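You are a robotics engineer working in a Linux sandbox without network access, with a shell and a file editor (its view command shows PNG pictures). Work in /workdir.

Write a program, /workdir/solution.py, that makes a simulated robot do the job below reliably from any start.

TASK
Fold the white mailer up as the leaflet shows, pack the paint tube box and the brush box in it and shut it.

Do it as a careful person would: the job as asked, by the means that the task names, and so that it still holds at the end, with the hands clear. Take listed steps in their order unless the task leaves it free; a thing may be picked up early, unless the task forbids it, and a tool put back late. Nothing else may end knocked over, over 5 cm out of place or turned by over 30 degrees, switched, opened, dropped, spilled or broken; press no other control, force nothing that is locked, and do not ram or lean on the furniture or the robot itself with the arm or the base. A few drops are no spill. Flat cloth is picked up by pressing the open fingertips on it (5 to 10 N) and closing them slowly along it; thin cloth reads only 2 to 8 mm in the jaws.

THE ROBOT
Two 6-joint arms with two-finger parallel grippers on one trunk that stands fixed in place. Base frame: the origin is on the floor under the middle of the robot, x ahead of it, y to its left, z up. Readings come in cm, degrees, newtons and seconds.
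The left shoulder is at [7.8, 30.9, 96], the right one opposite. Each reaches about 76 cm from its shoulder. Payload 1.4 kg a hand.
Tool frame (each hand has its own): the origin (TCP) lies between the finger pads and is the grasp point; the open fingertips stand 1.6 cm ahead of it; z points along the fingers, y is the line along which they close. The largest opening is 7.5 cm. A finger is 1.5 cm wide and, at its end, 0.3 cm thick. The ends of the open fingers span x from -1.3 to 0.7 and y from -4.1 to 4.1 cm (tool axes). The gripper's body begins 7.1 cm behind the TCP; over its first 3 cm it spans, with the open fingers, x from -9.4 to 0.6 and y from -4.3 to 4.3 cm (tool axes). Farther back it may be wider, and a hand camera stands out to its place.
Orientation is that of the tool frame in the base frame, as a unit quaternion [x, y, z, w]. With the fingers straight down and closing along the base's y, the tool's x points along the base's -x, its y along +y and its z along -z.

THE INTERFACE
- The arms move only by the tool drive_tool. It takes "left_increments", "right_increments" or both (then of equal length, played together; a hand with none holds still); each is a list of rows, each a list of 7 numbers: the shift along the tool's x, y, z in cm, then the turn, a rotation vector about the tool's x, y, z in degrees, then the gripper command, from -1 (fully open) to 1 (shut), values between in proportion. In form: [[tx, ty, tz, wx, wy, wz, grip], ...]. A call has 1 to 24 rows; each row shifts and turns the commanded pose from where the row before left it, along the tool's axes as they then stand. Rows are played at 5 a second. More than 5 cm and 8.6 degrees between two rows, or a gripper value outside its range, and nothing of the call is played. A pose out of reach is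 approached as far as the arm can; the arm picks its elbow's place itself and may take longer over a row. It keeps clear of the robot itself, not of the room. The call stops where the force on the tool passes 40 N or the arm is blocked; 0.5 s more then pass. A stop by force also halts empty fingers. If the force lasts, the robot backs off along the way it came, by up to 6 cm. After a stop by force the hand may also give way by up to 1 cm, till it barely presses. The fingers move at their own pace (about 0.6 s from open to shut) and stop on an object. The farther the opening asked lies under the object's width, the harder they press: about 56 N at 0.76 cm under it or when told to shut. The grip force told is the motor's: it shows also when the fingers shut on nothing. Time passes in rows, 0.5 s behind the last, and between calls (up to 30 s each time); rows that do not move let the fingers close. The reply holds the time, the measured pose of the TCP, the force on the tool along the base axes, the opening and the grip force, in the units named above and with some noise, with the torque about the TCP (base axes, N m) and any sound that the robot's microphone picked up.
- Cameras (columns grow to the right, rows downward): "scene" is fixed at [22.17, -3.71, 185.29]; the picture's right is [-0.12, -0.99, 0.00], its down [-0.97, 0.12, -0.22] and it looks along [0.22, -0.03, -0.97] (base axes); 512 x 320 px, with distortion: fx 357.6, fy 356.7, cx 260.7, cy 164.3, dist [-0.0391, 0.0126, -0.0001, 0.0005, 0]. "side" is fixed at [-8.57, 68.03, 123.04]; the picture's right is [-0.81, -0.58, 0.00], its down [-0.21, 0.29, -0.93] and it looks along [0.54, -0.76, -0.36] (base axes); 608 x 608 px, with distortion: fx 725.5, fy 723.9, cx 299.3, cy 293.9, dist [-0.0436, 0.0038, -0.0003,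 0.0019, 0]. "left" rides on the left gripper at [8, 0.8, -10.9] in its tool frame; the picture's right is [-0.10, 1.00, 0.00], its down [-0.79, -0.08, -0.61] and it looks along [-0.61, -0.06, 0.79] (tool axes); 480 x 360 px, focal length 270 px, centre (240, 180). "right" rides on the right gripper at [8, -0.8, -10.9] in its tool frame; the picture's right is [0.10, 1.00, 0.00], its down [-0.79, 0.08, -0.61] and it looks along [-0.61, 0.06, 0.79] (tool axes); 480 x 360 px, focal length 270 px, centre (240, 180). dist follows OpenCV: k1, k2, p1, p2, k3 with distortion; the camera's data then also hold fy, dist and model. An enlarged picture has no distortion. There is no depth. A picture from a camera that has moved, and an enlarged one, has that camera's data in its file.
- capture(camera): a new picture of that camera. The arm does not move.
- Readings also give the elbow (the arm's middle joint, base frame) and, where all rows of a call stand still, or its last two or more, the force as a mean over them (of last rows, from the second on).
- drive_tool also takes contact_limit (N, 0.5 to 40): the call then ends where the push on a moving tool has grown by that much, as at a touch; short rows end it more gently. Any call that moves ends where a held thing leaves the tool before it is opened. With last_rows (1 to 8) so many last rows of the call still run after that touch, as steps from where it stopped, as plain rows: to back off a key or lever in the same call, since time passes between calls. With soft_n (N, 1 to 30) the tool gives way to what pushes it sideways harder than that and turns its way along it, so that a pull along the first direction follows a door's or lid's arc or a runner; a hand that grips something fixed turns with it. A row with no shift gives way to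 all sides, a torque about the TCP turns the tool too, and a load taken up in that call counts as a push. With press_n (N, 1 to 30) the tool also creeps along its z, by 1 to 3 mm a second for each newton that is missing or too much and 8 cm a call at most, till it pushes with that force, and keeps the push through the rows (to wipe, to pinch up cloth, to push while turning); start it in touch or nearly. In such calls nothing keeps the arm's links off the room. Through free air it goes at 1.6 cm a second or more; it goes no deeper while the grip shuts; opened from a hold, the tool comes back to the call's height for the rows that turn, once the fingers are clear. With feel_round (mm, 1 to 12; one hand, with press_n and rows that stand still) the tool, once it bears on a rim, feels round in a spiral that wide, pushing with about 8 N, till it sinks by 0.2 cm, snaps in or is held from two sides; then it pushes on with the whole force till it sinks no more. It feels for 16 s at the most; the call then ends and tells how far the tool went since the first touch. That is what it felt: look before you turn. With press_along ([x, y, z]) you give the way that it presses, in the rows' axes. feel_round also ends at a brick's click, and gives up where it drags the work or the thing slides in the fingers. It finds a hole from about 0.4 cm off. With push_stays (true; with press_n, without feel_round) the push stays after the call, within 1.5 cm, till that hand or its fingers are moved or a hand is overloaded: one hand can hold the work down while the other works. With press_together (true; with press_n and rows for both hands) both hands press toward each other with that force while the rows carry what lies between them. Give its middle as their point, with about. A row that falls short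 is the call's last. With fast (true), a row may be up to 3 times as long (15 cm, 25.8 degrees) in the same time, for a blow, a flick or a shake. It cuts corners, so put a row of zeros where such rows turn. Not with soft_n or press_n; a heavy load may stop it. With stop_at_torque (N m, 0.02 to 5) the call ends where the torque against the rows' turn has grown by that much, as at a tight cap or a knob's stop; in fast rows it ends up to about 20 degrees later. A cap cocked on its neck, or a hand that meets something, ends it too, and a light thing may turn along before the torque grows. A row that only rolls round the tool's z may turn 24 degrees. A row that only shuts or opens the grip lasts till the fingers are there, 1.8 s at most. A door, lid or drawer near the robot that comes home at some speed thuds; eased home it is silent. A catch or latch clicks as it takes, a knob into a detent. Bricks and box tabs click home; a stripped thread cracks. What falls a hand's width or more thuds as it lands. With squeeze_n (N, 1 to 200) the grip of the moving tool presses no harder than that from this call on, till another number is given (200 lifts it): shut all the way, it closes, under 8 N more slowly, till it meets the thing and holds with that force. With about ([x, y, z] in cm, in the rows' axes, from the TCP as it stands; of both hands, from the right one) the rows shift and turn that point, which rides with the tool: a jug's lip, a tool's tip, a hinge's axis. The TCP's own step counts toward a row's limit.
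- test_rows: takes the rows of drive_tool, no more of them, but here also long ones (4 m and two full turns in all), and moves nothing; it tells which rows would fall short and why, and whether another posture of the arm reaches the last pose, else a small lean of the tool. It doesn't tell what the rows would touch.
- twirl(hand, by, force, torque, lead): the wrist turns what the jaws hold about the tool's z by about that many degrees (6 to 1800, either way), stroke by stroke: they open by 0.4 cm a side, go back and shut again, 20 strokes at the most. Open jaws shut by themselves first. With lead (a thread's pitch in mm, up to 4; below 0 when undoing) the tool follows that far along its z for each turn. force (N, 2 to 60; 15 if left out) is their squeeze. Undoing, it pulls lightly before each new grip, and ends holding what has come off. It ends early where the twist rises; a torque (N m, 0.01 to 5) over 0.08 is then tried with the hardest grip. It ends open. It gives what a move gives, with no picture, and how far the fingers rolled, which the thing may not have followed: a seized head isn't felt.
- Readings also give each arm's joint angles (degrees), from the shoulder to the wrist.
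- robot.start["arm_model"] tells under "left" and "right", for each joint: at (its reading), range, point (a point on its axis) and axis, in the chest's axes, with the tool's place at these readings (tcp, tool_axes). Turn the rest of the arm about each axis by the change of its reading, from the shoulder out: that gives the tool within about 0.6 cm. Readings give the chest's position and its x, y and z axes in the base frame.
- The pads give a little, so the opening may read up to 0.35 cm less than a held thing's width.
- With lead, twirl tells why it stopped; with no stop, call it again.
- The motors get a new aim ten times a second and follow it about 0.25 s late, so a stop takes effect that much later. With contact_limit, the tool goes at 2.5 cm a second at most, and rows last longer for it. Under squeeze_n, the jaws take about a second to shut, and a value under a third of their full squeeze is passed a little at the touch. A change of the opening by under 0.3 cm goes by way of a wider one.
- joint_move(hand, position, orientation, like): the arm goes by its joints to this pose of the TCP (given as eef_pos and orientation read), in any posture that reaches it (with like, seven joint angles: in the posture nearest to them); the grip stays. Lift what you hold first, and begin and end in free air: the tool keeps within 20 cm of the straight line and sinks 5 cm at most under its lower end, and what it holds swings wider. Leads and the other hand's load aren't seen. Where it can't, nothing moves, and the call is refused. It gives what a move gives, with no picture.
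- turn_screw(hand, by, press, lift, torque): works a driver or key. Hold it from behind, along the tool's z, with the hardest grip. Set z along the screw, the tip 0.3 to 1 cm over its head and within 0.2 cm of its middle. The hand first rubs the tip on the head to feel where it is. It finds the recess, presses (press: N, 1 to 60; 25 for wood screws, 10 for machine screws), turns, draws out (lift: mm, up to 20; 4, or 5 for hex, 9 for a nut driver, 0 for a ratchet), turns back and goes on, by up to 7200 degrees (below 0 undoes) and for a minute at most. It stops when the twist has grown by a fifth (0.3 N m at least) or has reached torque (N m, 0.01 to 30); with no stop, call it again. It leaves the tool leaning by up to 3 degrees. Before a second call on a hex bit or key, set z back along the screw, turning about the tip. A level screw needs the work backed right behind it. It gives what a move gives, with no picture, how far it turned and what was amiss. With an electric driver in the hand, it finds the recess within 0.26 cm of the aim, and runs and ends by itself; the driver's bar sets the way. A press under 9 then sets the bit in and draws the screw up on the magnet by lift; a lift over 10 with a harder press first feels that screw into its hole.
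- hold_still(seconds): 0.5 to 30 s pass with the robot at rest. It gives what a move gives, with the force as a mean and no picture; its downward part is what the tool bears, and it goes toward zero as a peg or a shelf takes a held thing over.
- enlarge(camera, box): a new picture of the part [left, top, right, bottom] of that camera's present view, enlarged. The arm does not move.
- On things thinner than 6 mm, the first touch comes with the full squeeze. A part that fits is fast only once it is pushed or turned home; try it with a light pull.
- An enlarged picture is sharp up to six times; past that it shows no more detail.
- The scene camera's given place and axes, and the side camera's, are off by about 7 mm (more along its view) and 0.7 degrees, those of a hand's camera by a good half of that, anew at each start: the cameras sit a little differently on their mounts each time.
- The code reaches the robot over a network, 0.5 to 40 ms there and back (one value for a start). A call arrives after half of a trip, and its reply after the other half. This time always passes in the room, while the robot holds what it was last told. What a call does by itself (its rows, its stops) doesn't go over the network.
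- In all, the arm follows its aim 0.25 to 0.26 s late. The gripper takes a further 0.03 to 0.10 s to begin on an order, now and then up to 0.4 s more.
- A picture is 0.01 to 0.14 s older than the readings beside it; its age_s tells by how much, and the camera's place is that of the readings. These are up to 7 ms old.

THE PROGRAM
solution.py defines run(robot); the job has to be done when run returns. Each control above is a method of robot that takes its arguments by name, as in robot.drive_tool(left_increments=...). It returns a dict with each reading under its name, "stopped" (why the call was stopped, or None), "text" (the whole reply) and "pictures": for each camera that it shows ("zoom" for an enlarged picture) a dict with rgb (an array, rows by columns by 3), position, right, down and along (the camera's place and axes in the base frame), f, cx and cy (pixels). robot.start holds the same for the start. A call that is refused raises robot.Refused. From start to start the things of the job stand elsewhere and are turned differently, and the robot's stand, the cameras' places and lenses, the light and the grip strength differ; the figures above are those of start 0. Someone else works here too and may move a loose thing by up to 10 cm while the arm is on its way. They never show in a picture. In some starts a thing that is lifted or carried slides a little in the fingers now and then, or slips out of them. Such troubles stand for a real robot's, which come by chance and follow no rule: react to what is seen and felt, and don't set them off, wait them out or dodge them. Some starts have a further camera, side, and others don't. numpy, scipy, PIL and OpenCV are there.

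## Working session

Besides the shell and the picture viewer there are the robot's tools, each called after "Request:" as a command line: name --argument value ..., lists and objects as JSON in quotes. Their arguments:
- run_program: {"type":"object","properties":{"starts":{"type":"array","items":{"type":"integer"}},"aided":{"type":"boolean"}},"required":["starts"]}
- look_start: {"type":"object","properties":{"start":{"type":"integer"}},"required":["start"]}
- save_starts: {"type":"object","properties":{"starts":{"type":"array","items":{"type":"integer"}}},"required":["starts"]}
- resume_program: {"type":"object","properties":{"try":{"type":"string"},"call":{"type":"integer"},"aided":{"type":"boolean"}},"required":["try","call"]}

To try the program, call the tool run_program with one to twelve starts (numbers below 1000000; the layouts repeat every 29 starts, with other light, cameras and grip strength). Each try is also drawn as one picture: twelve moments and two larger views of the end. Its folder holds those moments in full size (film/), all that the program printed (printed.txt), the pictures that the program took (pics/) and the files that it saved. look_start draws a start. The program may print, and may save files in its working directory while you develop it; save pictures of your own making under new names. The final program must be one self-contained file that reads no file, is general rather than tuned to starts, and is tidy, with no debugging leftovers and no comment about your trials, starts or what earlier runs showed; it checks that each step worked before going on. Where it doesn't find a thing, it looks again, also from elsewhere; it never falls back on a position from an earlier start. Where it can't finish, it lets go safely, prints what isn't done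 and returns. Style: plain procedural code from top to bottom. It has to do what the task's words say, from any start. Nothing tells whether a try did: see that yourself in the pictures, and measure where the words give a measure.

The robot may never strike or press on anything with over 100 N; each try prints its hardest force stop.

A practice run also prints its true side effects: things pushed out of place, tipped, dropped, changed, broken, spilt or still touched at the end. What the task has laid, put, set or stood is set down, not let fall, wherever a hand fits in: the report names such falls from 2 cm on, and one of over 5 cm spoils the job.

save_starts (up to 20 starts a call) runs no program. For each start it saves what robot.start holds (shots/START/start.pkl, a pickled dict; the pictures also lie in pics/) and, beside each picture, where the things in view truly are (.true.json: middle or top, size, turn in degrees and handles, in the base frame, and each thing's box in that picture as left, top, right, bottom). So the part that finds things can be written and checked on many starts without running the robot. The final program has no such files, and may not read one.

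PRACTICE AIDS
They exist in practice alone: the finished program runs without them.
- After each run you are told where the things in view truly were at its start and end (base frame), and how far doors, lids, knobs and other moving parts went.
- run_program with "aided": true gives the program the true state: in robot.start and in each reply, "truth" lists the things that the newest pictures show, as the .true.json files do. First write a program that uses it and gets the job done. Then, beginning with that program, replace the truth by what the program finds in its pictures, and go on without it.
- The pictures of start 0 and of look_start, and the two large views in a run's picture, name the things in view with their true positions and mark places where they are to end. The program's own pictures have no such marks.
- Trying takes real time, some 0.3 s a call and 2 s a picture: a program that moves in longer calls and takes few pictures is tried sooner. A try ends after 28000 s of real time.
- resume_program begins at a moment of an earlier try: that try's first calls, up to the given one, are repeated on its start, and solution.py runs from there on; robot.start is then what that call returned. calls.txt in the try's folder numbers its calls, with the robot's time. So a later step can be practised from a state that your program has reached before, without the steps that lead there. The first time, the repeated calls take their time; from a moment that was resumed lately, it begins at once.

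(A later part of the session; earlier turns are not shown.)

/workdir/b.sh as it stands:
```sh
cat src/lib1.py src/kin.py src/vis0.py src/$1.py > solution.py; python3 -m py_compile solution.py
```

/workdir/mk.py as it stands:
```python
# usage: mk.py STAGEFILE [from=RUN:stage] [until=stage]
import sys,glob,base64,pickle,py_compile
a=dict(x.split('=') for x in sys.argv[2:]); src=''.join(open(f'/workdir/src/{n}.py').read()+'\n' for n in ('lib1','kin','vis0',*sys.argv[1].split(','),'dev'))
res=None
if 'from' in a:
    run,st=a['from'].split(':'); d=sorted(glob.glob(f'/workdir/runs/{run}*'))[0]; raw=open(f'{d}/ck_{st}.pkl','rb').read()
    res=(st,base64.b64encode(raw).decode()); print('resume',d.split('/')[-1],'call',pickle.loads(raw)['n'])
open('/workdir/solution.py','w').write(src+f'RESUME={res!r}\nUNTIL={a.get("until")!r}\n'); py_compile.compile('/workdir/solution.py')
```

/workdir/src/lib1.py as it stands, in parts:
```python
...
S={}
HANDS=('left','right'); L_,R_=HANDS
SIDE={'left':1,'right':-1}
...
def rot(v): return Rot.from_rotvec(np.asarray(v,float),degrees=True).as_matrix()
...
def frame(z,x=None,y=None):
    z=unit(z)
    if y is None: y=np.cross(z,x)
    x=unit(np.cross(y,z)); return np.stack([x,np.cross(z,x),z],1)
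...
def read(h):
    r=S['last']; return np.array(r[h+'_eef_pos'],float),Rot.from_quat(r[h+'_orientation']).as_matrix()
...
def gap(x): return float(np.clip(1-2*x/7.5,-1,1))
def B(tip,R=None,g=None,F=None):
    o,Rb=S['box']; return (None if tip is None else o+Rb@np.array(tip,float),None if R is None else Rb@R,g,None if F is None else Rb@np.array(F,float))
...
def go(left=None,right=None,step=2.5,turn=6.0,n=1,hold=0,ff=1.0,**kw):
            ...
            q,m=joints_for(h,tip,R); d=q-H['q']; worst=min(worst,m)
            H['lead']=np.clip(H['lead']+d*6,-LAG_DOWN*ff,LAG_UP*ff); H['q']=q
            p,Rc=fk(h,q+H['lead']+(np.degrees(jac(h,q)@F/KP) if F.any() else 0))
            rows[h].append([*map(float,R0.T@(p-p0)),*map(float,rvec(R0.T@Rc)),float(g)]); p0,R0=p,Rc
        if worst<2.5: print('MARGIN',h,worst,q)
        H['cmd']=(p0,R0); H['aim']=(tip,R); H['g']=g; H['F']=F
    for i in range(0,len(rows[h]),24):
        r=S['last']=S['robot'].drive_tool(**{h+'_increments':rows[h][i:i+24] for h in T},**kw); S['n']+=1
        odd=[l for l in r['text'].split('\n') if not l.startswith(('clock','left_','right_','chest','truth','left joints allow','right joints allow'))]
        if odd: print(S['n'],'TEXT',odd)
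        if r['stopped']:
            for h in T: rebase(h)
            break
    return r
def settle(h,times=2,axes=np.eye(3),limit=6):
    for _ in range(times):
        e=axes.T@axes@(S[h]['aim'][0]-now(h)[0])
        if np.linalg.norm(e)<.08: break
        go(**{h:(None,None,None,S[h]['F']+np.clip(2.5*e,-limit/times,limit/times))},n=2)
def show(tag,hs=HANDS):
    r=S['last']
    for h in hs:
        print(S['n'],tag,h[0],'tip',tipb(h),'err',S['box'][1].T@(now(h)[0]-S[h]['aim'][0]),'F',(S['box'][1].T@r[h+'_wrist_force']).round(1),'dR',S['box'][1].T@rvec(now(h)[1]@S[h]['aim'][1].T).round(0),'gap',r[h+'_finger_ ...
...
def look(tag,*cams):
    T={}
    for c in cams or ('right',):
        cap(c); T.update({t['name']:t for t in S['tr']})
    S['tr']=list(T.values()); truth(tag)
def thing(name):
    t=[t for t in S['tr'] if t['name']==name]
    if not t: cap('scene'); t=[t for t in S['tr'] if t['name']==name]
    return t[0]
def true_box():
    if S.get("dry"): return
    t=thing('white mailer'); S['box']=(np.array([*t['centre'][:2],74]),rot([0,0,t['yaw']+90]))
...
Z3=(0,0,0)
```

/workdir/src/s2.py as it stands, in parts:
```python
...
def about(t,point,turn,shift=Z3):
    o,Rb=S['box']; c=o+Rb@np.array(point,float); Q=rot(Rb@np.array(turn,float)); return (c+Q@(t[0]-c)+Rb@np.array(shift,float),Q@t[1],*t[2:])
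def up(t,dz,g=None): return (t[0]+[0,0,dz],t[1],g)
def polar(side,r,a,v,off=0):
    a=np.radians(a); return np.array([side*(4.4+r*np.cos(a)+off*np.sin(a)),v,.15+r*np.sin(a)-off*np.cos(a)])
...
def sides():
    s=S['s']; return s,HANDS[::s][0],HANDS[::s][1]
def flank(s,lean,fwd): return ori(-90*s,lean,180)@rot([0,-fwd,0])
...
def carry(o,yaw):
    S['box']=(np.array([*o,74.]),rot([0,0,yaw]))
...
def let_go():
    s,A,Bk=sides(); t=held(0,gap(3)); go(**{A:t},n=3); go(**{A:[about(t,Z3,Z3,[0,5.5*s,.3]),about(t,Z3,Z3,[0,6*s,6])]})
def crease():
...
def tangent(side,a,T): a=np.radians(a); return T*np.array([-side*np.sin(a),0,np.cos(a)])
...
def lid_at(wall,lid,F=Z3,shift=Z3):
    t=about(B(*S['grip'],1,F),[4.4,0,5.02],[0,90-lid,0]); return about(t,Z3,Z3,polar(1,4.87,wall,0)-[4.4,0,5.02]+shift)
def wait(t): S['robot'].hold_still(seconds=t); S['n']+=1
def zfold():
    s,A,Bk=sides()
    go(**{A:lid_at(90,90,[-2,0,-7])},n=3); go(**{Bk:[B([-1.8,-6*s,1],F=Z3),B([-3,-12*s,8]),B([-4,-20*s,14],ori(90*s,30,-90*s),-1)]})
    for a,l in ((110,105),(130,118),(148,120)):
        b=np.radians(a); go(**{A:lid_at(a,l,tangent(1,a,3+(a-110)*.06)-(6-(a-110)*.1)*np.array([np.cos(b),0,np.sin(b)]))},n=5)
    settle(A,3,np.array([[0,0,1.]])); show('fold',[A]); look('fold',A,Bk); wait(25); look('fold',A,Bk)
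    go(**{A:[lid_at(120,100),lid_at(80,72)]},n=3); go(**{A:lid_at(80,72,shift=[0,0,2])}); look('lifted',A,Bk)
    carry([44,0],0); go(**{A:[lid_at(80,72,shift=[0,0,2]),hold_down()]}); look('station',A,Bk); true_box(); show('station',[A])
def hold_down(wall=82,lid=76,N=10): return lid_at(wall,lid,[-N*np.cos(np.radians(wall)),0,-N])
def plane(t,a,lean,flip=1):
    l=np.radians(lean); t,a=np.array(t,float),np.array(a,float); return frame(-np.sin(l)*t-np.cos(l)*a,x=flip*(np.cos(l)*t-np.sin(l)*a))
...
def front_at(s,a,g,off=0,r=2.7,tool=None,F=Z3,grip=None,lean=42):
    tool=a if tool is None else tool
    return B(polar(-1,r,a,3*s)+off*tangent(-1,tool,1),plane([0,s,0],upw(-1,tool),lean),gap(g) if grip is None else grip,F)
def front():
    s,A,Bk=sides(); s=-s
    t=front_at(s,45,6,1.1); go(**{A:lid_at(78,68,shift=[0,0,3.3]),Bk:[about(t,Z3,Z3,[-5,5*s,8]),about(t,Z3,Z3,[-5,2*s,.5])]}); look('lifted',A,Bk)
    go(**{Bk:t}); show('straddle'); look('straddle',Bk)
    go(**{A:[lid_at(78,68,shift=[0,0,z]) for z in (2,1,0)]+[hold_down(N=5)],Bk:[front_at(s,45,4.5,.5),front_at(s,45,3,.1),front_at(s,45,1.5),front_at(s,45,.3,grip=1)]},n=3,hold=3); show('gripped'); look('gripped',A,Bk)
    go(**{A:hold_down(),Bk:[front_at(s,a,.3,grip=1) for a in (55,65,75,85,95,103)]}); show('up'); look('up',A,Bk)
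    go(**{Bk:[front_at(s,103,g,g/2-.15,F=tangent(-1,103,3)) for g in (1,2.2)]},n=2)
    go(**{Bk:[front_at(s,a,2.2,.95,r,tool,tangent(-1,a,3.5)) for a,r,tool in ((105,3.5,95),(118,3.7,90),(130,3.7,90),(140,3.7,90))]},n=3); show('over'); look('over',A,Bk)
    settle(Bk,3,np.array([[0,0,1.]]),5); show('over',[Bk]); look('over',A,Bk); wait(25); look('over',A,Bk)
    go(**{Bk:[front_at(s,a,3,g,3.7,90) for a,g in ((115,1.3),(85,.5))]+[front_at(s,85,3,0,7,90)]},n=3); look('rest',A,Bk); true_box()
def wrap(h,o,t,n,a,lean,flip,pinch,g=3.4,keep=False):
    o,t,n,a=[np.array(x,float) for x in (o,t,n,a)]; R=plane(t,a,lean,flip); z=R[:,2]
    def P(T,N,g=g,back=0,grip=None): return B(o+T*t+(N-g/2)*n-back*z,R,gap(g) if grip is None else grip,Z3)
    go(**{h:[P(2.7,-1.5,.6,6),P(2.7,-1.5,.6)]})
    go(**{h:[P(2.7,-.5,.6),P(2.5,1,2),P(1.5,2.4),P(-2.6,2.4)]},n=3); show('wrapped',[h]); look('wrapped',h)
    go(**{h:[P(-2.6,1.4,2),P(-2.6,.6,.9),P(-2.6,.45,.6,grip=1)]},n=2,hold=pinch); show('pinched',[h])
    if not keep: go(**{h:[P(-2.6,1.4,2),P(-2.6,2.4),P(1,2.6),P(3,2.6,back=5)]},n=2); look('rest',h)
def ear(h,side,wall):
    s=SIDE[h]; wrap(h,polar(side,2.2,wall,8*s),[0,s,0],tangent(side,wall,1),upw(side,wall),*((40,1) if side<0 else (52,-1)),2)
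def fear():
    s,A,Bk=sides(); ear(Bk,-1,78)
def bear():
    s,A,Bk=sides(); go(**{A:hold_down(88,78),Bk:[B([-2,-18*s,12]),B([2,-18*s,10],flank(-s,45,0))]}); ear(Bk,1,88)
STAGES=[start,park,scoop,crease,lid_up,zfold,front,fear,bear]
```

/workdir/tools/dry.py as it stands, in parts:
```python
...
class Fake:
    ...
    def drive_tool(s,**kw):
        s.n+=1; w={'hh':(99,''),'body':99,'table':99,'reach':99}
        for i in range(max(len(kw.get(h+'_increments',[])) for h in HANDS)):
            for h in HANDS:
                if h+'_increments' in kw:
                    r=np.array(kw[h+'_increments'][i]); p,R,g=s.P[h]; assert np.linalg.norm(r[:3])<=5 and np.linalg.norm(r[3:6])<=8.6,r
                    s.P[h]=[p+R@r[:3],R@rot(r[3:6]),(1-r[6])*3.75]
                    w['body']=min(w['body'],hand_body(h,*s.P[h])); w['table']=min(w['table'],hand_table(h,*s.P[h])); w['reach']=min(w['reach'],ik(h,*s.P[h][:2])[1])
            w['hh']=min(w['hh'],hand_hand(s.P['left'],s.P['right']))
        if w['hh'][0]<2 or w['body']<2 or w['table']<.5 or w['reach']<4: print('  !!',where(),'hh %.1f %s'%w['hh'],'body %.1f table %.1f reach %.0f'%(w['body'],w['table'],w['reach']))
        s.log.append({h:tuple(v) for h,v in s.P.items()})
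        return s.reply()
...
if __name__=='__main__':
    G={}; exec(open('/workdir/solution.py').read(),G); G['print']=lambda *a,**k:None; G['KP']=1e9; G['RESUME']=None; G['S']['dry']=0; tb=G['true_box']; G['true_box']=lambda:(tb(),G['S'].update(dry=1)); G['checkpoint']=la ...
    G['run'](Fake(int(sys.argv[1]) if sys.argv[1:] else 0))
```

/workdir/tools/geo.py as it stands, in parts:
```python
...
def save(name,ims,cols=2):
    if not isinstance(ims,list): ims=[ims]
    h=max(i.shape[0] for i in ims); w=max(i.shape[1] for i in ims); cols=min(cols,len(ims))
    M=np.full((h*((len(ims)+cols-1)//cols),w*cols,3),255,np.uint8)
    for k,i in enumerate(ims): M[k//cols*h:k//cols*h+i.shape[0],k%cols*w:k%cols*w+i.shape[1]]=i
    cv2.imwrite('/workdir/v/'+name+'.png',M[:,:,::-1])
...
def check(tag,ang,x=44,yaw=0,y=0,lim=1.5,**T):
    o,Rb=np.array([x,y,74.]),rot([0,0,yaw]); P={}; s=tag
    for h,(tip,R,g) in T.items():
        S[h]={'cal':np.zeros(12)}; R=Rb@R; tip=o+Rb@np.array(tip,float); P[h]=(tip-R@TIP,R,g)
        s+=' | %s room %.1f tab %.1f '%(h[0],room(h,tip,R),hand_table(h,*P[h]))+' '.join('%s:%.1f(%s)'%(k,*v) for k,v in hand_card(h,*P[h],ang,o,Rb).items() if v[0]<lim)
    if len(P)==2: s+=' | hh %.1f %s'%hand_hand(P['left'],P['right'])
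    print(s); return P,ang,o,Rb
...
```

```bash
cd /workdir && sed -i "s/w\['reach'\]=min(w\['reach'\],ik(h,\*s.P\[h\]\[:2\])\[1\])/w['reach']=min(w['reach'],(lambda q:(round(q[1]),h,i,q[0].round().tolist()))(ik(h,*s.P[h][:2])))/; s/'table':99,'reach':99}/'table':99,'reach':(99,)}/; s/w\['reach'\]<4/w['reach'][0]<4/; s/reach %.0f'%/reach %s'%/" tools/dry.py && python3 tools/dry.py 0 && cat > tools/c1.py <<'E'
exec(open('/workdir/tools/geo.py').read())
exec(open('/workdir/src/s2.py').read())
S['box']=(np.zeros(3),np.eye(3)); S['s']=-1
S['grip']=(np.array([4.4,-1.7,11.3]),plane([0,-1,0],[0,0,1],55))
def T(t): return (t[0],t[1],max(.3,(1-t[2])*3.75))
for yaw in (-20,-10,0,10):
  for a in (45,75,103):
    check('yaw%d a%d'%(yaw,a),dict(back=82,lid=-6,front=a),44,yaw,0,lim=1,left=T(front_at(1,a,.3)),right=T(hold_down()))
E
python3 tools/c1.py
```

```text
== start
== park
== scoop
  !! crease:5 hh 12.4 f-1_0/f+1_0 body 12.2 table -0.1 reach (37, 'right', 0, [-5.0, 41.0, 138.0, -38.0, 45.0, 25.0])
== crease
== lid_up
== zfold
  !! front:2 hh 12.0 f+1_2/body body 0.0 table 2.9 reach (0, 'right', 6, [18.0, 76.0, 15.0, 84.0, 32.0, -60.0])
  !! front:3 hh 9.1 f+1_0/f-1_0 body 1.7 table 2.2 reach (15, 'left', 0, [46.0, 33.0, 158.0, -73.0, 85.0, -59.0])
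  !! front:4 hh 8.6 f+1_0/f-1_0 body 3.5 table 2.1 reach (0, 'right', 0, [18.0, 77.0, 15.0, 84.0, 32.0, -60.0])
== front
== fear
  !! bear:1 hh 13.9 f-1_0/f+1_0 body 21.8 table -0.6 reach (22, 'left', 18, [4.0, 61.0, 87.0, 28.0, 38.0, 96.0])
  !! bear:1 hh 8.9 f-1_0/f+1_0 body 22.5 table 0.4 reach (10, 'left', 11, [11.0, 55.0, 98.0, 12.0, 40.0, 108.0])
  !! bear:1 hh 9.6 f-1_0/f+1_0 body 22.7 table -0.1 reach (11, 'left', 0, [11.0, 57.0, 96.0, 13.0, 39.0, 107.0])
== bear
yaw-20 a45 | l room 9.7 tab 2.5 front:-0.0(f+1_0) | r room 13.6 tab 9.6 lid:-0.0(f+1_0) tuck:-0.0(f+1_1) | hh 10.4 f+1_0/f-1_0
yaw-20 a75 | l room 11.6 tab 3.9 front:-0.0(f-1_0) | r room 13.6 tab 9.6 lid:-0.0(f+1_0) tuck:-0.0(f+1_1) | hh 9.3 body/f-1_0
yaw-20 a103 | l room 8.9 tab 3.9 front:-0.0(f-1_0) | r room 13.6 tab 9.6 lid:-0.0(f+1_0) tuck:-0.0(f+1_1) | hh 3.7 body/f+1_0
yaw-10 a45 | l room 8.5 tab 2.5 front:-0.0(f+1_0) | r room 12.0 tab 9.6 lid:-0.0(f+1_0) tuck:-0.0(f+1_1) | hh 10.4 f+1_0/f-1_0
yaw-10 a75 | l room 16.7 tab 3.9 front:-0.0(f-1_1) | r room 12.0 tab 9.6 lid:-0.0(f+1_0) tuck:-0.0(f+1_1) | hh 9.3 body/f-1_0
yaw-10 a103 | l room 14.3 tab 3.9 front:-0.0(f-1_0) tuck:0.8(wrist) | r room 12.0 tab 9.6 lid:-0.0(f+1_0) tuck:-0.0(f+1_1) | hh 3.7 body/f+1_0
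yaw0 a45 | l room 7.3 tab 2.5 front:-0.0(f+1_1) | r room 10.9 tab 9.6 lid:-0.0(f+1_0) tuck:-0.0(f+1_1) | hh 10.4 f+1_0/f-1_0
yaw0 a75 | l room 15.4 tab 3.9 front:-0.0(f-1_0) | r room 10.9 tab 9.6 lid:-0.0(f+1_0) tuck:-0.0(f+1_1) | hh 9.3 body/f-1_0
yaw0 a103 | l room 15.2 tab 3.9 front:-0.0(f-1_0) tuck:0.9(wrist) | r room 10.9 tab 9.6 lid:-0.0(f+1_0) tuck:-0.0(f+1_1) | hh 3.7 body/f+1_0
yaw10 a45 | l room 7.6 tab 2.5 front:-0.0(f+1_0) | r room -2.4 tab 9.6 lid:-0.0(f+1_0) tuck:-0.0(f+1_1) | hh 10.4 f+1_0/f-1_0
yaw10 a75 | l room 14.5 tab 3.9 front:-0.0(f+1_0) | r room -2.4 tab 9.6 lid:-0.0(f+1_0) tuck:-0.0(f+1_1) | hh 9.3 body/f-1_0
yaw10 a103 | l room 16.2 tab 3.9 front:-0.0(f+1_0) | r room -2.4 tab 9.6 lid:-0.0(f+1_0) tuck:-0.0(f+1_1) | hh 3.7 body/f+1_0
```

```bash
cd /workdir && python3 - <<'E'
s=open('src/s2.py').read()
s=s.replace("carry([44,0],0)","carry([43,4*s],10*s)").replace("[about(t,Z3,Z3,[-5,5*s,8]),about(t,Z3,Z3,[-5,2*s,.5])]","[about(t,Z3,Z3,[0,14*s,8]),about(t,Z3,Z3,[0,12*s,.3])]").replace("(52,-1)","(45,-1)").replace("polar(side,2.2,wall,8*s)","polar(side,2.3,wall,8*s)")
s=s.replace("go(**{A:t},n=3); go(**{A:[about(t,Z3,Z3,[0,5.5*s,.3]),about(t,Z3,Z3,[0,6*s,6])]})","t=about(t,Z3,Z3,[0,0,.5]); go(**{A:t},n=3); go(**{A:[about(t,Z3,Z3,[0,5.5*s,.3]),about(t,Z3,Z3,[0,6*s,6])]})")
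open('src/s2.py','w').write(s)
E
python3 mk.py s2 && python3 tools/dry.py 0
```

```text
== start
== park
== scoop
  !! crease:5 hh 12.0 f-1_0/f+1_0 body 12.2 table 0.0 reach (36, 'right', 2, [-5.0, 38.0, 139.0, -37.0, 45.0, 25.0])
  !! crease:5 hh 13.5 f-1_0/f+1_0 body 12.1 table 0.4 reach (37, 'right', 2, [-15.0, 38.0, 133.0, -23.0, 39.0, 12.0])
== crease
== lid_up
== zfold
== front
== fear
== bear
```

Request:
run_program --starts '[0]' --aided true

```text
start 0: the program ran to its end; ended at 175 s after 97 calls; force stops 1, the hardest at 40 N; side effects: mailer lid is still touched; mailer flap is still touched; picture: runs/032_start0/film.png
truly, at the start (base frame, cm): white mailer middle [41.1, -4.9, 74.1], turned -91.0 degrees; paint tube box middle [55.9, -25.3, 76.0], turned -133.0 degrees; white mailer inside top [41.5, -4.9, 74.3], turned -91.0 degrees; brush box middle [56.6, 11.4, 75.5], turned -61.0 degrees; white mailer right inner wall middle [40.9, -21.2, 74.1], turned to 0.0 degrees (shut 90.0, open 0.0); white mailer left inner wall middle [41.3, 11.4, 74.1], turned to -0.0 degrees (shut 90.0, open 0.0); white mailer left wall top middle [41.2, 8.7, 74.1], turned to -0.0 degrees (shut 90.0, open 0.0); white mailer right wall top middle [40.9, -18.5, 74.1], turned to -0.0 degrees (shut 90.0, open 0.0)
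truly, at the end (base frame, cm): white mailer middle [40.4, -4.8, 74.2], turned -101.0 degrees; paint tube box middle [53.6, -36.5, 76.0], turned -180.0 degrees; white mailer inside top [40.8, -4.9, 74.3], turned -101.0 degrees; brush box middle [53.7, 28.3, 75.5], turned -1.0 degrees; white mailer lid middle [46.4, -5.9, 83.1], turned to -1.0 degrees (shut 90.0, open 0.0); white mailer tuck flap middle [47.6, -6.2, 89.3], turned to -0.6 degrees (shut 90.0, open 0.0); white mailer right lid wing middle [44.7, -14.7, 83.2], turned to 0.8 degrees (shut 90.0, open 0.0); white mailer left lid wing middle [48.0, 2.8, 83.2], turned to 1.5 degrees (shut 90.0, open 0.0); white mailer left inner wall middle [43.5, 11.2, 74.3], turned to 0.3 degrees (shut 90.0, open 0.0); white mailer left wall top middle [43.0, 8.6, 74.2], turned to 0.5 degrees (shut 90.0, open 0.0); white mailer left back ear middle [44.8, 2.4, 76.7], turned to 92.6 degrees (shut 90.0, open 0.0); white mailer left outer wall middle [42.5, 5.8, 74.2], turned to 0.9 degrees (shut 90.0, open 0.0); white mailer back wall middle [45.2, -5.7, 76.6], turned to 79.9 degrees (shut 90.0, open 0.0); white mailer right back ear middle [43.4, -15.4, 76.4], turned to -1.3 degrees (shut 90.0, open 0.0); white mailer left front ear middle [36.5, 6.0, 75.9], turned to 1.1 degrees (shut 90.0, open 0.0); white mailer right outer wall middle [38.4, -15.4, 74.2], turned to 0.6 degrees (shut 90.0, open 0.0)
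truly, parts that move: white mailer right inner wall turns from 90 (shut) to 0 (open) degrees: 0 at the start, 0 to 5.4 on the way, 1.4 at the end; white mailer left inner wall turns from 90 (shut) to 0 (open) degrees: -0 at the start, -0 to 0.3 on the way, 0.3 at the end; white mailer left wall top turns from 90 (shut) to 0 (open) degrees: -0 at the start, -0 to 0.5 on the way, 0.5 at the end; white mailer right wall top turns from 90 (shut) to 0 (open) degrees: -0 at the start, -0 to 31.4 on the way, 15 at the end; white mailer left lid wing turns from 90 (shut) to 0 (open) degrees: 0 at the start, 0 to 2.8 on the way, 1.5 at the end; white mailer left back ear turns from 90 (shut) to 0 (open) degrees: 0 at the start, -1.8 to 172 on the way, 92.6 at the end; white mailer right lid wing turns from 90 (shut) to 0 (open) degrees: 0 at the start, 0 to 0.9 on the way, 0.8 at the end; white mailer right back ear turns from 90 (shut) to 0 (open) degrees: 0 at the start, -1.8 to 0 on the way, -1.3 at the end
the hardest at 40 N']
71 over l tip [-4.   3.5  1.7] err [-3.4  0.5 -0.9] F [-6.9  0.6  4.2] dR [ 1.7  7.4 -1. ] gap 2.26 3.7 m49
71 over r tip [ 6.6 -2.4 10.8] err [-0.  -0.8 -0.4] F [ 2.  -3.8  8.7] dR [-1.  -0.2 -1. ] gap 0.21 55.8 m35
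73 over back=80 front=88 Lbe=-1 Lwing=1 Lout=3 Ltop=0 lid=5 Rbe=-1 Rwing=1 tuck flap=-1 [([40.0, -4.9, 74.8], -99.0, 8)]
74 TEXT ['stops so far: 1, the hardest at 40 N']
75 TEXT ['stops so far: 1, the hardest at 40 N']
76 TEXT ['stops so far: 1, the hardest at 40 N']
76 over l tip [-3.1  3.6  2.2] err [-2.5  0.6 -0.3] F [-5.8  3.6  1.3] dR [0.9 6.3 0. ] gap 2.28 3.4 m49
78 over back=86 front=86 Lbe=-1 Lwing=1 Lout=3 Ltop=0 lid=2 Rbe=-1 Rwing=1 tuck flap=-1 [([40.7, -4.8, 75.0], -99.0, 11)]
81 over back=88 front=84 Lbe=-1 Lwing=1 Lout=3 Ltop=0 lid=2 Rbe=-1 Rwing=1 tuck flap=-1 [([41.1, -4.8, 75.1], -100.0, 12)]
82 TEXT ['stops so far: 1, the hardest at 40 N']
84 rest back=75 front=49 Lbe=-1 Lwing=1 Lout=1 Ltop=0 lid=2 Rbe=-1 Rwing=1 tuck flap=-1 [([40.8, -4.7, 74.2], -101.0, 1)]
== front at call 84, t=148
85 TEXT ['stops so far: 1, the hardest at 40 N']
86 TEXT ['stops so far: 1, the hardest at 40 N']
86 wrapped l tip [-6.   8.3  1.1] err [-1.9  2.9 -1.4] F [-5.1  9.7  4.7] dR [5.1 5.1 2. ] gap 3.43 2.1 m50
87 wrapped back=76 front=42 Lbe=-1 Lfe=1 Lwing=1 Lout=1 Ltop=0 lid=1 Rbe=-1 Rwing=1 tuck flap=-1 [([40.9, -4.7, 74.1], -100.0, 0)]
88 TEXT ['stops so far: 1, the hardest at 40 N']
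88 pinched l tip [-5.   8.   2.5] err [-0.2  2.6  0. ] F [-2.8 10.3  6.8] dR [3.7 1.7 3. ] gap 0.19 56.1 m50
89 TEXT ['stops so far: 1, the hardest at 40 N']
90 rest back=75 front=49 Lbe=-1 Lfe=1 Lwing=1 Lout=1 Ltop=0 lid=2 Rbe=-1 Rwing=1 tuck flap=-1 [([40.7, -4.6, 74.2], -101.0, 0)]
== fear at call 90, t=158
91 TEXT ['stops so far: 1, the hardest at 40 N']
92 TEXT ['stops so far: 1, the hardest at 40 N']
93 TEXT ['stops so far: 1, the hardest at 40 N']
93 wrapped l tip [3.6 5.5 2.2] err [-0.2  0.1 -0.3] F [-0.9  2.1 -0.2] dR [-0.2  1.   0. ] gap 3.42 0.1 m16
94 wrapped back=77 front=49 Lbe=139 Lfe=1 Lwing=1 Lout=1 Ltop=0 lid=2 Rbe=-1 Rwing=1 tuck flap=-1 [([40.5, -4.7, 74.2], -101.0, 0)]
95 TEXT ['stops so far: 1, the hardest at 40 N']
95 pinched l tip [4.  5.6 2.2] err [-0.4  0.2 -0.3] F [-0.6  1.9  1.1] dR [-0.2  1.  -1. ] gap 0.54 41.4 m17
96 TEXT ['stops so far: 1, the hardest at 40 N']
97 rest back=80 Lbe=93 Lfe=1 Lwing=2 Lout=1 Ltop=0 lid=-1 Rbe=-1 Rwing=1 Rout=1 tuck flap=-1 [([40.4, -4.8, 74.2], -101.0, 0)]
== bear at call 97, t=175
```

```bash
cd /workdir && cat p.sh; sed -n '/== crease/,$p' runs/032_start0/printed.txt | head -c 4200
```

```text
d=$(ls -d runs/* | tail -1); echo $d; cat $d/printed.txt | head -${1:-200}
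== crease at call 32, t=46
33 under r tip [19.5 -4.2  1.8] err [0.2 0.1 0.3] F [ 0.1 -0.8  0.7] dR [0. 0. 0.] gap 3.03 0.1 m44
34 raised r tip [ 3.2 -5.5 14.6] err [-0.4 -0.2 -0.3] F [ 2.2  0.2 -0.1] dR [-1.  1.  0.] gap 3.04 0.6 m40
36 gripped r tip [ 4.6 -1.7 11.4] err [ 0.2 -0.2  0. ] F [-0.2  0.  -0.5] dR [-1.  0.  0.] gap 0.19 55.9 m37
38 gripped back=88 Lbe=1 Lfe=1 Lwing=1 lid=2 Rwing=1 tuck flap=-2 [([39.0, -4.2, 74.2], -90.0, 0)]
[ 4.4 -1.6 11.4]
== lid_up at call 38, t=58
46 fold r tip [-2.7 -1.5  8.6] err [0.2 0.1 0.4] F [-2.4 -2.7 11.8] dR [ 0. -2.  1.] gap 0.24 55.9 m23
48 fold back=135 Lbe=-1 Lwing=1 lid=-12 Rbe=-1 Rin=2 Rwing=1 Rtop=15 tuck flap=-2 [([39.1, -4.0, 74.1], -89.0, 0)]
51 fold back=136 Lbe=-2 Lwing=1 lid=-13 Rbe=-2 Rin=1 Rwing=1 Rtop=15 tuck flap=-2 [([39.1, -4.0, 74.1], -89.0, 0)]
55 lifted back=73 Lbe=-1 Lwing=1 Lout=1 lid=-1 Rbe=-1 Rwing=1 Rtop=15 tuck flap=-1 [([37.8, -4.5, 75.9], -89.0, 2)]
58 station back=71 Lbe=-1 Lfe=1 Lwing=1 Ltop=0 lid=7 Rbe=-1 Rwing=1 Rtop=15 tuck flap=-1 [([41.0, -4.1, 74.6], -100.0, 5)]
58 station r tip [ 8.2 -1.5 10.6] err [-0.4 -0.4 -0.5] F [ 4.1 -1.6  8.4] dR [-1.3  1.8  0. ] gap 0.2 55.9 m34
== zfold at call 58, t=101
61 lifted back=71 Lbe=-1 Lfe=1 Lwing=1 Lout=1 Ltop=0 Rbe=-1 Rwing=1 tuck flap=-1 [([39.7, -4.2, 77.6], -99.0, 4)]
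62 TEXT ['stops so far: 1, the hardest at 40 N', 'stopped in row 5 (left hand): the force on the tool passed its limit at 40 N (the readings are from after the stop); the commanded pose is now the measured one']
62 straddle l tip [-5.3  7.8  2.8] err [0. 0. 0.] F [-0.5  1.   2. ] dR [0. 0. 0.] gap 5.99 0.1 m20
62 straddle r tip [ 7.8 -1.7 13.7] err [-0.  -0.2 -0.4] F [0.1 0.4 0.1] dR [-1.  -0.2  0. ] gap 0.2 55.6 m31
63 straddle back=71 Lbe=-1 Lfe=1 Lwing=1 Lout=1 Ltop=0 Rbe=-1 Rwing=1 tuck flap=-1 [([39.7, -4.2, 77.5], -99.0, 4)]
64 TEXT ['stops so far: 1, the hardest at 40 N']
64 gripped l tip [-5.8  3.2  2.7] err [0.5 0.2 0.6] F [-0.3  1.7  3.2] dR [-0.6 -2.1  1. ] gap 0.2 56.2 m17
64 gripped r tip [ 6.7 -2.3 11. ] err [ 0.  -0.7 -0.1] F [ 2.7 -3.   4.9] dR [-1.2  0.8  0. ] gap 0.2 56.3 m35
66 gripped back=84 front=29 Lbe=-1 Lfe=1 Lwing=1 Lout=3 Ltop=0 lid=4 Rbe=-1 Rwing=1 tuck flap=-1 [([39.9, -4.9, 75.3], -100.0, 14)]
67 TEXT ['stops so far: 1, the hardest at 40 N']
67 up l tip [-4.7  3.4  3.5] err [-0.9  0.4  0.7] F [-2.8  2.   3.3] dR [ 0.6  2.1 -1. ] gap 0.16 56.7 m45
67 up r tip [ 6.6 -2.4 10.8] err [ 0.  -0.9 -0.4] F [ 2.7 -3.2  9.4] dR [-1.  -0.2 -1. ] gap 0.21 55.9 m35
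69 up back=91 front=84 Lbe=-1 Lfe=-1 Lwing=1 Lout=3 Ltop=0 lid=5 Rbe=-1 Rwing=1 tuck flap=-1 [([40.1, -5.0, 75.8], -100.0, 21)]
70 TEXT ['stops so far: 1, the hardest at 40 N']
71 TEXT ['stops so far: 1, the hardest at 40 N']
71 over l tip [-4.   3.5  1.7] err [-3.4  0.5 -0.9] F [-6.9  0.6  4.2] dR [ 1.7  7.4 -1. ] gap 2.26 3.7 m49
71 over r tip [ 6.6 -2.4 10.8] err [-0.  -0.8 -0.4] F [ 2.  -3.8  8.7] dR [-1.  -0.2 -1. ] gap 0.21 55.8 m35
73 over back=80 front=88 Lbe=-1 Lwing=1 Lout=3 Ltop=0 lid=5 Rbe=-1 Rwing=1 tuck flap=-1 [([40.0, -4.9, 74.8], -99.0, 8)]
74 TEXT ['stops so far: 1, the hardest at 40 N']
75 TEXT ['stops so far: 1, the hardest at 40 N']
76 TEXT ['stops so far: 1, the hardest at 40 N']
76 over l tip [-3.1  3.6  2.2] err [-2.5  0.6 -0.3] F [-5.8  3.6  1.3] dR [0.9 6.3 0. ] gap 2.28 3.4 m49
78 over back=86 front=86 Lbe=-1 Lwing=1 Lout=3 Ltop=0 lid=2 Rbe=-1 Rwing=1 tuck flap=-1 [([40.7, -4.8, 75.0], -99.0, 11)]
81 over back=88 front=84 Lbe=-1 Lwing=1 Lout=3 Ltop=0 lid=2 Rbe=-1 Rwing=1 tuck flap=-1 [([41.1, -4.8, 75.1], -100.0, 12)]
82 TEXT ['stops so far: 1, the hardest at 40 N']
84 rest back=75 front=49 Lbe=-1 Lwing=1 Lout=1 Ltop=0 lid=2 Rbe=-1 Rwing=1 tuck flap=-1 [([40.8, -4.7, 74.2], -101.0, 1)]
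== front at call 84, t=148
85 TEXT ['stops so far: 1, the hardest at 40 N']
86 TEXT ['stops so far: 1, the hardest at 40 N']
86 wrapped l tip [-6.   8.3  1.1] err [-1.9  2.9 -1.4] F [-5.1  9.7  4.7] dR [5.1 5.1 2. ] gap 3.43 2.1 m50
87 wrapped back=76 front=42 Lbe=-1 Lfe=1 Lwing=1 Lout=1 Ltop=0 lid=1 Rbe=-1 Rwing=1 tuck flap=-1 [([40.9, -4.7, 74.1], -100.0, 0)]
88 TEXT ['stops so far: 1, the hardest at 40 N']
88 pinched l tip [-5.   8.   2.5] err [-0.2  
```

```bash
cd /workdir && python3 - <<'E'
s=open('src/s2.py').read()
i=s.index("    for a,l in ((110,105)"); j=s.index("def wrap(")
new='''    for a,l in ((110,105),(130,120),(150,128),(168,130)):
        b=np.radians(a); go(**{A:lid_at(a,l,tangent(1,a,3+(a-110)*.06)-(6-(a-110)*.08)*np.array([np.cos(b),0,np.sin(b)]))},n=5)
    look('fold',Bk); settle(A,3,np.array([[0,0,1.]])); show('fold',[A]); look('fold',A,Bk); wait(25); look('fold',A,Bk)
    go(**{A:[lid_at(130,110),lid_at(95,92)]},n=3); go(**{A:lid_at(90,90,shift=[0,0,1.5])}); look('lifted',A,Bk)
    carry([43,4*s],10*s); go(**{A:[lid_at(90,90,shift=[0,0,1.5]),lid_at(90,90),hold_down()]}); look('station',A,Bk); true_box(); show('station',[A])
def hold_down(wall=88,lid=88,N=14): return lid_at(wall,lid,[-N*np.cos(np.radians(wall)),0,-N])
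def angle(name):
    t=thing('white mailer '+name); return t['now']
def plane(t,a,lean,flip=1):
    l=np.radians(lean); t,a=np.array(t,float),np.array(a,float); return frame(-np.sin(l)*t-np.cos(l)*a,x=flip*(np.cos(l)*t-np.sin(l)*a))
def upw(side,a): a=np.radians(a); return np.array([side*np.cos(a),0,np.sin(a)])
def front_at(s,a,g,off=0,r=3,tool=None,F=Z3,grip=None,lean=42):
    tool=a if tool is None else tool
    return B(polar(-1,r,a,3*s)+off*tangent(-1,tool,1),plane([0,s,0],upw(-1,tool),lean),gap(g) if grip is None else grip,F)
def front():
    s,A,Bk=sides(); s=-s; w,l=78,72
    t=front_at(s,45,6,1.5); go(**{A:[lid_at(88,88),lid_at(w,l,shift=[0,0,3.3])],Bk:[about(t,Z3,Z3,[0,14*s,8]),about(t,Z3,Z3,[0,12*s,.5])]}); look('lifted',A,Bk)
    go(**{Bk:t},step=1.5); show('straddle'); look('straddle',Bk)
    go(**{A:[lid_at(w,l,shift=[0,0,z]) for z in (2,1,0)]+[hold_down(N=5)],Bk:[front_at(s,45,5,1),front_at(s,45,3.5,.4),front_at(s,45,1.5),front_at(s,45,.3,grip=1)]},n=3,hold=3); show('gripped'); look('gripped',A,Bk)
    go(**{A:hold_down(),Bk:[front_at(s,a,.3,grip=1) for a in (55,65,75,85,95,100)]}); show('up'); look('up',A,Bk)
    go(**{Bk:[front_at(s,75,.3,grip=1),front_at(s,65,3),front_at(s,65,3,0,7.5)]},n=3); look('creased',A,Bk); true_box()
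def shove(s,a,T=0,g=2.6):
    p=polar(-1,4.87,a,3*s)-[0,0,1.3] if a<90 else polar(-1,3.57,a,3*s)
    return B(p+[g/2-.15,0,0],plane([0,s,0],[0,0,1],42),gap(g),tangent(-1,max(a,90),T))
def over():
    s,A,Bk=sides(); s=-s; a0=angle('front wall'); t=shove(s,a0,g=3.5)
    go(**{A:hold_down(),Bk:[about(t,Z3,Z3,[-1.2,0,3]),about(t,Z3,Z3,[-1.2,0,0])]})
    go(**{Bk:[shove(s,a,3) for a in np.linspace(a0,120,6)]},n=2); show('over'); look('over',A,Bk)
    go(**{Bk:[shove(s,a,T) for a,T in ((135,4),(150,5),(160,6))]},n=3); show('over'); look('over',A,Bk)
    settle(Bk,3,np.array([[0,0,1.]]),5); show('over',[Bk]); look('over',A,Bk); wait(25); look('over',A,Bk)
    go(**{Bk:[shove(s,130),shove(s,100),shove(s,75,g=3.5),up(shove(s,75,g=3.5),4)]},n=3); look('rest',A,Bk); true_box()
'''
s=s[:i]+new+s[j:]
s=s.replace("ear(Bk,-1,78)","ear(Bk,-1,angle('front wall'))").replace("go(**{A:hold_down(88,78),Bk:[","go(**{A:hold_down(88,84),Bk:[")
s=s.replace("STAGES=[start,park,scoop,crease,lid_up,zfold,front,fear,bear]",'''def roller(s,v,w,lean,g,F=Z3,grip=None,fwd=33,u=0):
    R=flank(s,lean,0)@rot([0,-fwd,0]); return B(np.array([u,v*s,w])+s*R[:,1]*g/2,R,gap(g) if grip is None else grip,F)
def roll(h):
    s=SIDE[h]; arc=lambda a,r=8.3:(8.3+r*np.cos(np.radians(a))+.45*np.sin(np.radians(a)),.15+r*np.sin(np.radians(a))-.45*np.cos(np.radians(a)))
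    go(**{h:[roller(s,*arc(a),l,0,fwd=f) for a,l,f in ((15,50,15),(30,48,20),(45,42,25),(60,35,30),(75,25,33),(90,18,33))]},n=2); show('raised',[h]); look('raised',*HANDS)
    go(**{h:[roller(s,v,w,18,g,F) for v,w,g,F in ((7.5,8,2,[0,-2*s,0]),(6,7.2,3.8,[0,-1.5*s,-1]),(5,5.6,4.8,[0,0,-2]))]},n=3); show('over',[h]); look('over',*HANDS)
    go(**{h:[roller(s,v,w,l,g,F) for v,w,l,g,F in ((4.9,4,14,4.6,[0,0,-2]),(5.2,2.2,6,4,[0,0,-1]))]},n=3); show('down',[h]); look('down',*HANDS)
    go(**{h:[roller(s,6.3,1.8,2,2.5),roller(s,7.1,1.8,0,1.5),roller(s,7.5,1.8,0,.95,grip=1)]},n=3,hold=4); show('pinched',[h]); look('pinched',*HANDS)
def side1():
    s,A,Bk=sides(); s=-s
    go(**{A:[lid_at(88,88),lid_at(80,76,shift=[0,0,2.2])],Bk:[roller(s,20.5,8,40,0,fwd=15),roller(s,20.5,.7,50,0,fwd=15)]}); look('lifted',A,Bk)
    go(**{Bk:roller(s,16.6,.7,50,0,fwd=15)},step=1); go(**{A:[lid_at(88,88),hold_down()]}); look('under',A,Bk); true_box()
    roll(Bk)
def test():
    s,A,Bk=sides(); s=-s
    go(**{Bk:[roller(s,6.5,1.8,0,3),roller(s,6.5,8,0,3)]},n=3); look('free',*HANDS)
STAGES=[start,park,scoop,crease,lid_up,zfold,front,over,fear,bear,side1,test]''')
open('src/s2.py','w').write(s)
s=open('src/lib1.py').read()
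s=s.replace("'left joints allow','right joints allow'","'left joints allow','right joints allow','stops so far'")
open('src/lib1.py','w').write(s)
s=open('tools/dry.py').read()
s=s.replace("G['checkpoint']=","G['angle']=lambda n:G['S'].get('dry_angle',60); G['checkpoint']=")
open('tools/dry.py','w').write(s)
E
python3 mk.py s2 from=032:lid_up && python3 tools/dry.py 0
```

```text
resume 032_start0 call 38
== start
== park
== scoop
  !! crease:5 hh 12.0 f-1_0/f+1_0 body 12.2 table 0.0 reach (36, 'right', 2, [-5.0, 38.0, 139.0, -37.0, 45.0, 25.0])
  !! crease:5 hh 13.5 f-1_0/f+1_0 body 12.1 table 0.4 reach (37, 'right', 2, [-15.0, 38.0, 133.0, -23.0, 39.0, 12.0])
== crease
== lid_up
== zfold
== front
  !! over:4 hh 1.7 f+1_2/f+1_0 body 21.1 table 3.2 reach (49, 'left', 2, [31.0, 45.0, 94.0, 20.0, 51.0, -62.0])
  !! over:5 hh 1.7 f+1_2/f+1_0 body 21.2 table 3.8 reach (50, 'left', 0, [31.0, 46.0, 93.0, 20.0, 52.0, -62.0])
  !! over:5 hh 1.7 f+1_2/f+1_0 body 21.3 table 3.2 reach (49, 'left', 0, [31.0, 48.0, 92.0, 19.0, 51.0, -63.0])
  !! over:5 hh 1.7 f+1_2/f+1_0 body 21.2 table 3.8 reach (50, 'left', 0, [31.0, 46.0, 93.0, 20.0, 52.0, -62.0])
== over
== fear
== bear
== side1
== test
```

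```bash
cd /workdir && python3 - <<'E'
s=open('src/s2.py').read()
i=s.index("def shove("); j=s.index("def over(")
s=s[:i]+'''def shove(s,a,T=0):
    p=polar(-1,4.87,a,3*s,.5)-1.3*upw(-1,78) if a<78 else polar(-1,3.7,a,3*s,.4)
    return B(p,plane([0,s,0],upw(-1,78),42),1,tangent(-1,max(a,90),T))
'''+s[j:]
s=s.replace("t=shove(s,a0,g=3.5)","t=shove(s,a0)").replace("shove(s,75,g=3.5)","shove(s,70)").replace("front_at(s,65,3,0,7.5)]","front_at(s,65,3,0,8)]").replace("about(t,Z3,Z3,[-1.2,0,3])","about(t,Z3,Z3,[-1.2,0,4])")
open('src/s2.py','w').write(s)
E
python3 mk.py s2 from=032:lid_up && python3 tools/dry.py 0 | tail -8
```

```text
resume 032_start0 call 38
== lid_up
== zfold
== front
== over
== fear
== bear
== side1
== test
```

Request:
resume_program --try "032_start0" --call 38 --aided true

```text
start 0: the program crashed; ended at 117 s after 37 calls; force stops 0; side effects: mailer front is still touched; mailer left dust is still touched; picture: runs/033_start0/film.png
truly, at the start (base frame, cm): white mailer middle [41.1, -4.9, 74.1], turned -91.0 degrees; paint tube box middle [55.9, -25.3, 76.0], turned -133.0 degrees; white mailer inside top [41.5, -4.9, 74.3], turned -91.0 degrees; brush box middle [56.6, 11.4, 75.5], turned -61.0 degrees; white mailer right inner wall middle [40.9, -21.2, 74.1], turned to 0.0 degrees (shut 90.0, open 0.0); white mailer left inner wall middle [41.3, 11.4, 74.1], turned to -0.0 degrees (shut 90.0, open 0.0); white mailer left wall top middle [41.2, 8.7, 74.1], turned to -0.0 degrees (shut 90.0, open 0.0); white mailer right wall top middle [40.9, -18.5, 74.1], turned to -0.0 degrees (shut 90.0, open 0.0)
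truly, at the end (base frame, cm): white mailer middle [14.4, 4.4, 21.1], turned -38.0 degrees; paint tube box middle [53.3, -36.6, 76.0], turned -180.0 degrees; white mailer inside top [14.5, 4.1, 21.3], turned -38.0 degrees; brush box middle [52.9, 28.7, 75.5], turned 0.0 degrees
truly, parts that move: white mailer right inner wall turns from 90 (shut) to 0 (open) degrees: 0 at the start, 0 to 23.2 on the way, 10.6 at the end; white mailer left inner wall turns from 90 (shut) to 0 (open) degrees: -0 at the start, -0.1 to -0 on the way, -0.1 at the end; white mailer left wall top turns from 90 (shut) to 0 (open) degrees: -0 at the start, -0.1 to 0.1 on the way, -0.1 at the end; white mailer right wall top turns from 90 (shut) to 0 (open) degrees: -0 at the start, -0 to 16 on the way, 4.4 at the end; white mailer left lid wing turns from 90 (shut) to 0 (open) degrees: 0 at the start, 0 to 0.8 on the way, 0.8 at the end; white mailer left back ear turns from 90 (shut) to 0 (open) degrees: 0 at the start, 0 to 1.2 on the way, 1.1 at the end; white mailer right lid wing turns from 90 (shut) to 0 (open) degrees: 0 at the start, 0 to 1.9 on the way, 1.3 at the end; white mailer right back ear turns from 90 (shut) to 0 (open) degrees: 0 at the start, 0 to 0.6 on the way, 0.6 at the end
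40 TEXT ['heard: thud']
45 fold  [([14.4, 4.4, 21.1], -38.0, 97)]
48 fold r tip [-4.6 -1.8  5.6] err [-0.2 -0.2 -0.5] F [ 0.1 -1.2 -0.5] dR [-1.  1.  0.] gap 0.0 42.7 m14
50 fold  [([14.4, 4.4, 21.1], -38.0, 97)]
53 fold  [([14.4, 4.4, 21.1], -38.0, 97)]
57 lifted  [([14.4, 4.4, 21.1], -38.0, 97)]
60 station  [([14.4, 4.4, 21.1], -38.0, 97)]
60 station r tip [  6.6 -30.8   5. ] err [-5.3  1.8 -6.4] F [-1.1  1.8  0.3] dR [ 4.1 15.9 -3. ] gap 0.0 43.2 m46
== zfold at call 60, t=102
MARGIN left -1.740741496954314 [132.5  48.5 103.1  73.  129.5  94.6]
61 TEXT ["left hand out of reach, approached as far as the arm can: row 7 (row 7: the arm would meet the robot's body; short by 0.4 cm and 1.0 degrees)"]
63 lifted  [([14.4, 4.4, 21.1], -38.0, 97)]
64 straddle l tip [ 4.8 -9.  11.4] err [ 10.3 -12.    8. ] F [ 1.1  1.1 -0.1] dR [ 17.9  24.2 -27. ] gap 5.99 0.1 m37
64 straddle r tip [  6.4 -20.8   7.9] err [ -1.  -19.2  -6.4] F [ 1.2 -1.1 -0.5] dR [-10.2  -8.  -38. ] gap 0.0 43.3 m40
65 straddle  [([14.4, 4.4, 21.1], -38.0, 97)]
66 gripped l tip [ 4.  -8.4 10.8] err [ 10.6 -11.4   8.6] F [ 0.3 -1.7  0.7] dR [ 17.8  22.8 -27. ] gap 0.0 42.9 m36
66 gripped r tip [  3.2 -19.9   3.5] err [ -1.5 -18.3  -7.9] F [ 0.4 -1.  -1. ] dR [-12.7  -4.9 -38. ] gap 0.0 42.7 m43
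68 gripped  [([14.4, 4.4, 21.1], -38.0, 97)]
69 up l tip [  5.9 -10.4  11.9] err [  9.8 -13.4   8.8] F [-1.4 -0.2  0.6] dR [ 16.5  24.3 -27. ] gap 0.0 43.0 m45
69 up r tip [  1.5 -20.6   0.4] err [ -3.3 -19.  -10.9] F [-1.1  0.7  0.9] dR [-17.    0.7 -37. ] gap 0.0 42.8 m44
71 up  [([14.4, 4.4, 21.1], -38.0, 97)]
74 creased  [([14.4, 4.4, 21.1], -38.0, 97)]
== front at call 74, t=116
Traceback (most recent call last):
  File "solution.py", line 453, in run
    f(); checkpoint(f.__name__)
    ~^^
  File "solution.py", line 406, in over
    s,A,Bk=sides(); s=-s; a0=angle('front wall'); t=shove(s,a0)
                             ~~~~~^^^^^^^^^^^^^^
  File "solution.py", line 388, in angle
    t=thing('white mailer '+name); return t['now']
  File "solution.py", line 104, in thing
    return t[0]
           ~^^^
IndexError: list index out of range
```

```bash
cd /workdir && cat > p.sh <<'E'
d=$(ls -d runs/* | tail -1); echo $d; n=$(wc -c < $d/printed.txt); k=$((n-2300)); [ $k -gt 0 ] && head -c $k $d/printed.txt | tail -c ${1:-6000}
E
sh p.sh
```

```text
runs/033_start0
40 TEXT ['heard: thud']
45 fold  [([14.4, 4.4,
```

```bash
cd /workdir && ls runs/033_start0 runs/033_start0/film; head -c 1500 runs/033_start0/calls.txt; echo; sed -n 1,45p runs/032_start0/calls.txt | cut -c1-110 | tail -22; python3 -c "
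from PIL import Image
im=Image.open('runs/033_start0/film.png').crop((0,0,1280,600)); im.save('v/a.png')"
```

```text
runs/033_start0:
calls.txt
ck_front.pkl
ck_zfold.pkl
film
film.png
pics
printed.txt
solution.py

runs/033_start0/film:
00_0s.png
01_11s.png
02_18s.png
03_29s.png
04_35s.png
05_50s.png
06_55s.png
07_69s.png
08_97s.png
09_110s.png
10_116s.png
11_117s.png
1 5.0 s drive_tool
2 6.0 s drive_tool
3 7.6 s drive_tool
4 10.9 s drive_tool
5 12.0 s drive_tool
6 13.6 s drive_tool
7 14.9 s drive_tool
8 15.0 s capture
9 17.8 s drive_tool
10 19.1 s drive_tool
11 20.5 s drive_tool
12 24.1 s drive_tool
13 26.2 s drive_tool
14 29.4 s drive_tool
15 31.4 s drive_tool
16 31.4 s capture
17 31.4 s capture
18 34.8 s drive_tool
19 34.8 s capture
20 34.9 s capture
21 37.2 s drive_tool
22 37.9 s drive_tool
23 38.0 s capture
24 38.0 s capture
25 42.0 s drive_tool
26 43.3 s drive_tool
27 43.3 s capture
28 43.4 s capture
29 44.5 s drive_tool
30 46.3 s drive_tool
31 46.3 s capture
32 46.3 s capture
33 49.5 s drive_tool
34 54.5 s drive_tool
35 55.8 s drive_tool
36 57.9 s drive_tool
37 57.9 s capture
38 58.0 s capture
39 59.1 s drive_tool
40 62.3 s drive_tool
41 63.9 s drive_tool
42 65.4 s drive_tool
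43 67.0 s drive_tool
44 68.5 s drive_tool
45 68.5 s capture
46 69.5 s drive_tool
47 70.5 s drive_tool
48 71.4 s drive_tool
49 71.4 s capture
50 71.5 s capture
51 97.0 s hold_still
52 97.0 s capture
53 97.1 s capture
54 99.0 s drive_tool
55 99.8 s drive_tool
56 99.8 s capture
57 99.8 s capture
58 102.0 s drive_tool
59 102.0 s capture
60 102.1 s capture
61 104.3 s drive_tool
62 104.3 s capture
63 104.3 s capture
64 106.7 s drive_tool
65 106.7 s capture
66 110.3 s drive_tool
67 110.4 s capture
68 110.4 s capture
69 113.6 s drive_tool
70 113.6 s capture
71 113.7 s capture
72 116.4 s drive_tool
73 116.5 s capture
74 116.5 s capture
75 116.5 s capture

24 38.0 s capture
25 42.0 s drive_tool
26 43.3 s drive_tool
27 43.4 s capture
28 43.4 s capture
29 44.6 s drive_tool
30 46.3 s drive_tool
31 46.3 s capture
32 46.4 s capture
33 49.5 s drive_tool
34 54.6 s drive_tool
35 55.7 s drive_tool
36 57.9 s drive_tool
37 57.9 s capture
38 57.9 s capture
39 59.1 s drive_tool
40 62.3 s drive_tool
41 63.8 s drive_tool
42 65.5 s drive_tool
43 67.0 s drive_tool
44 68.0 s drive_tool
45 68.9 s drive_tool
```

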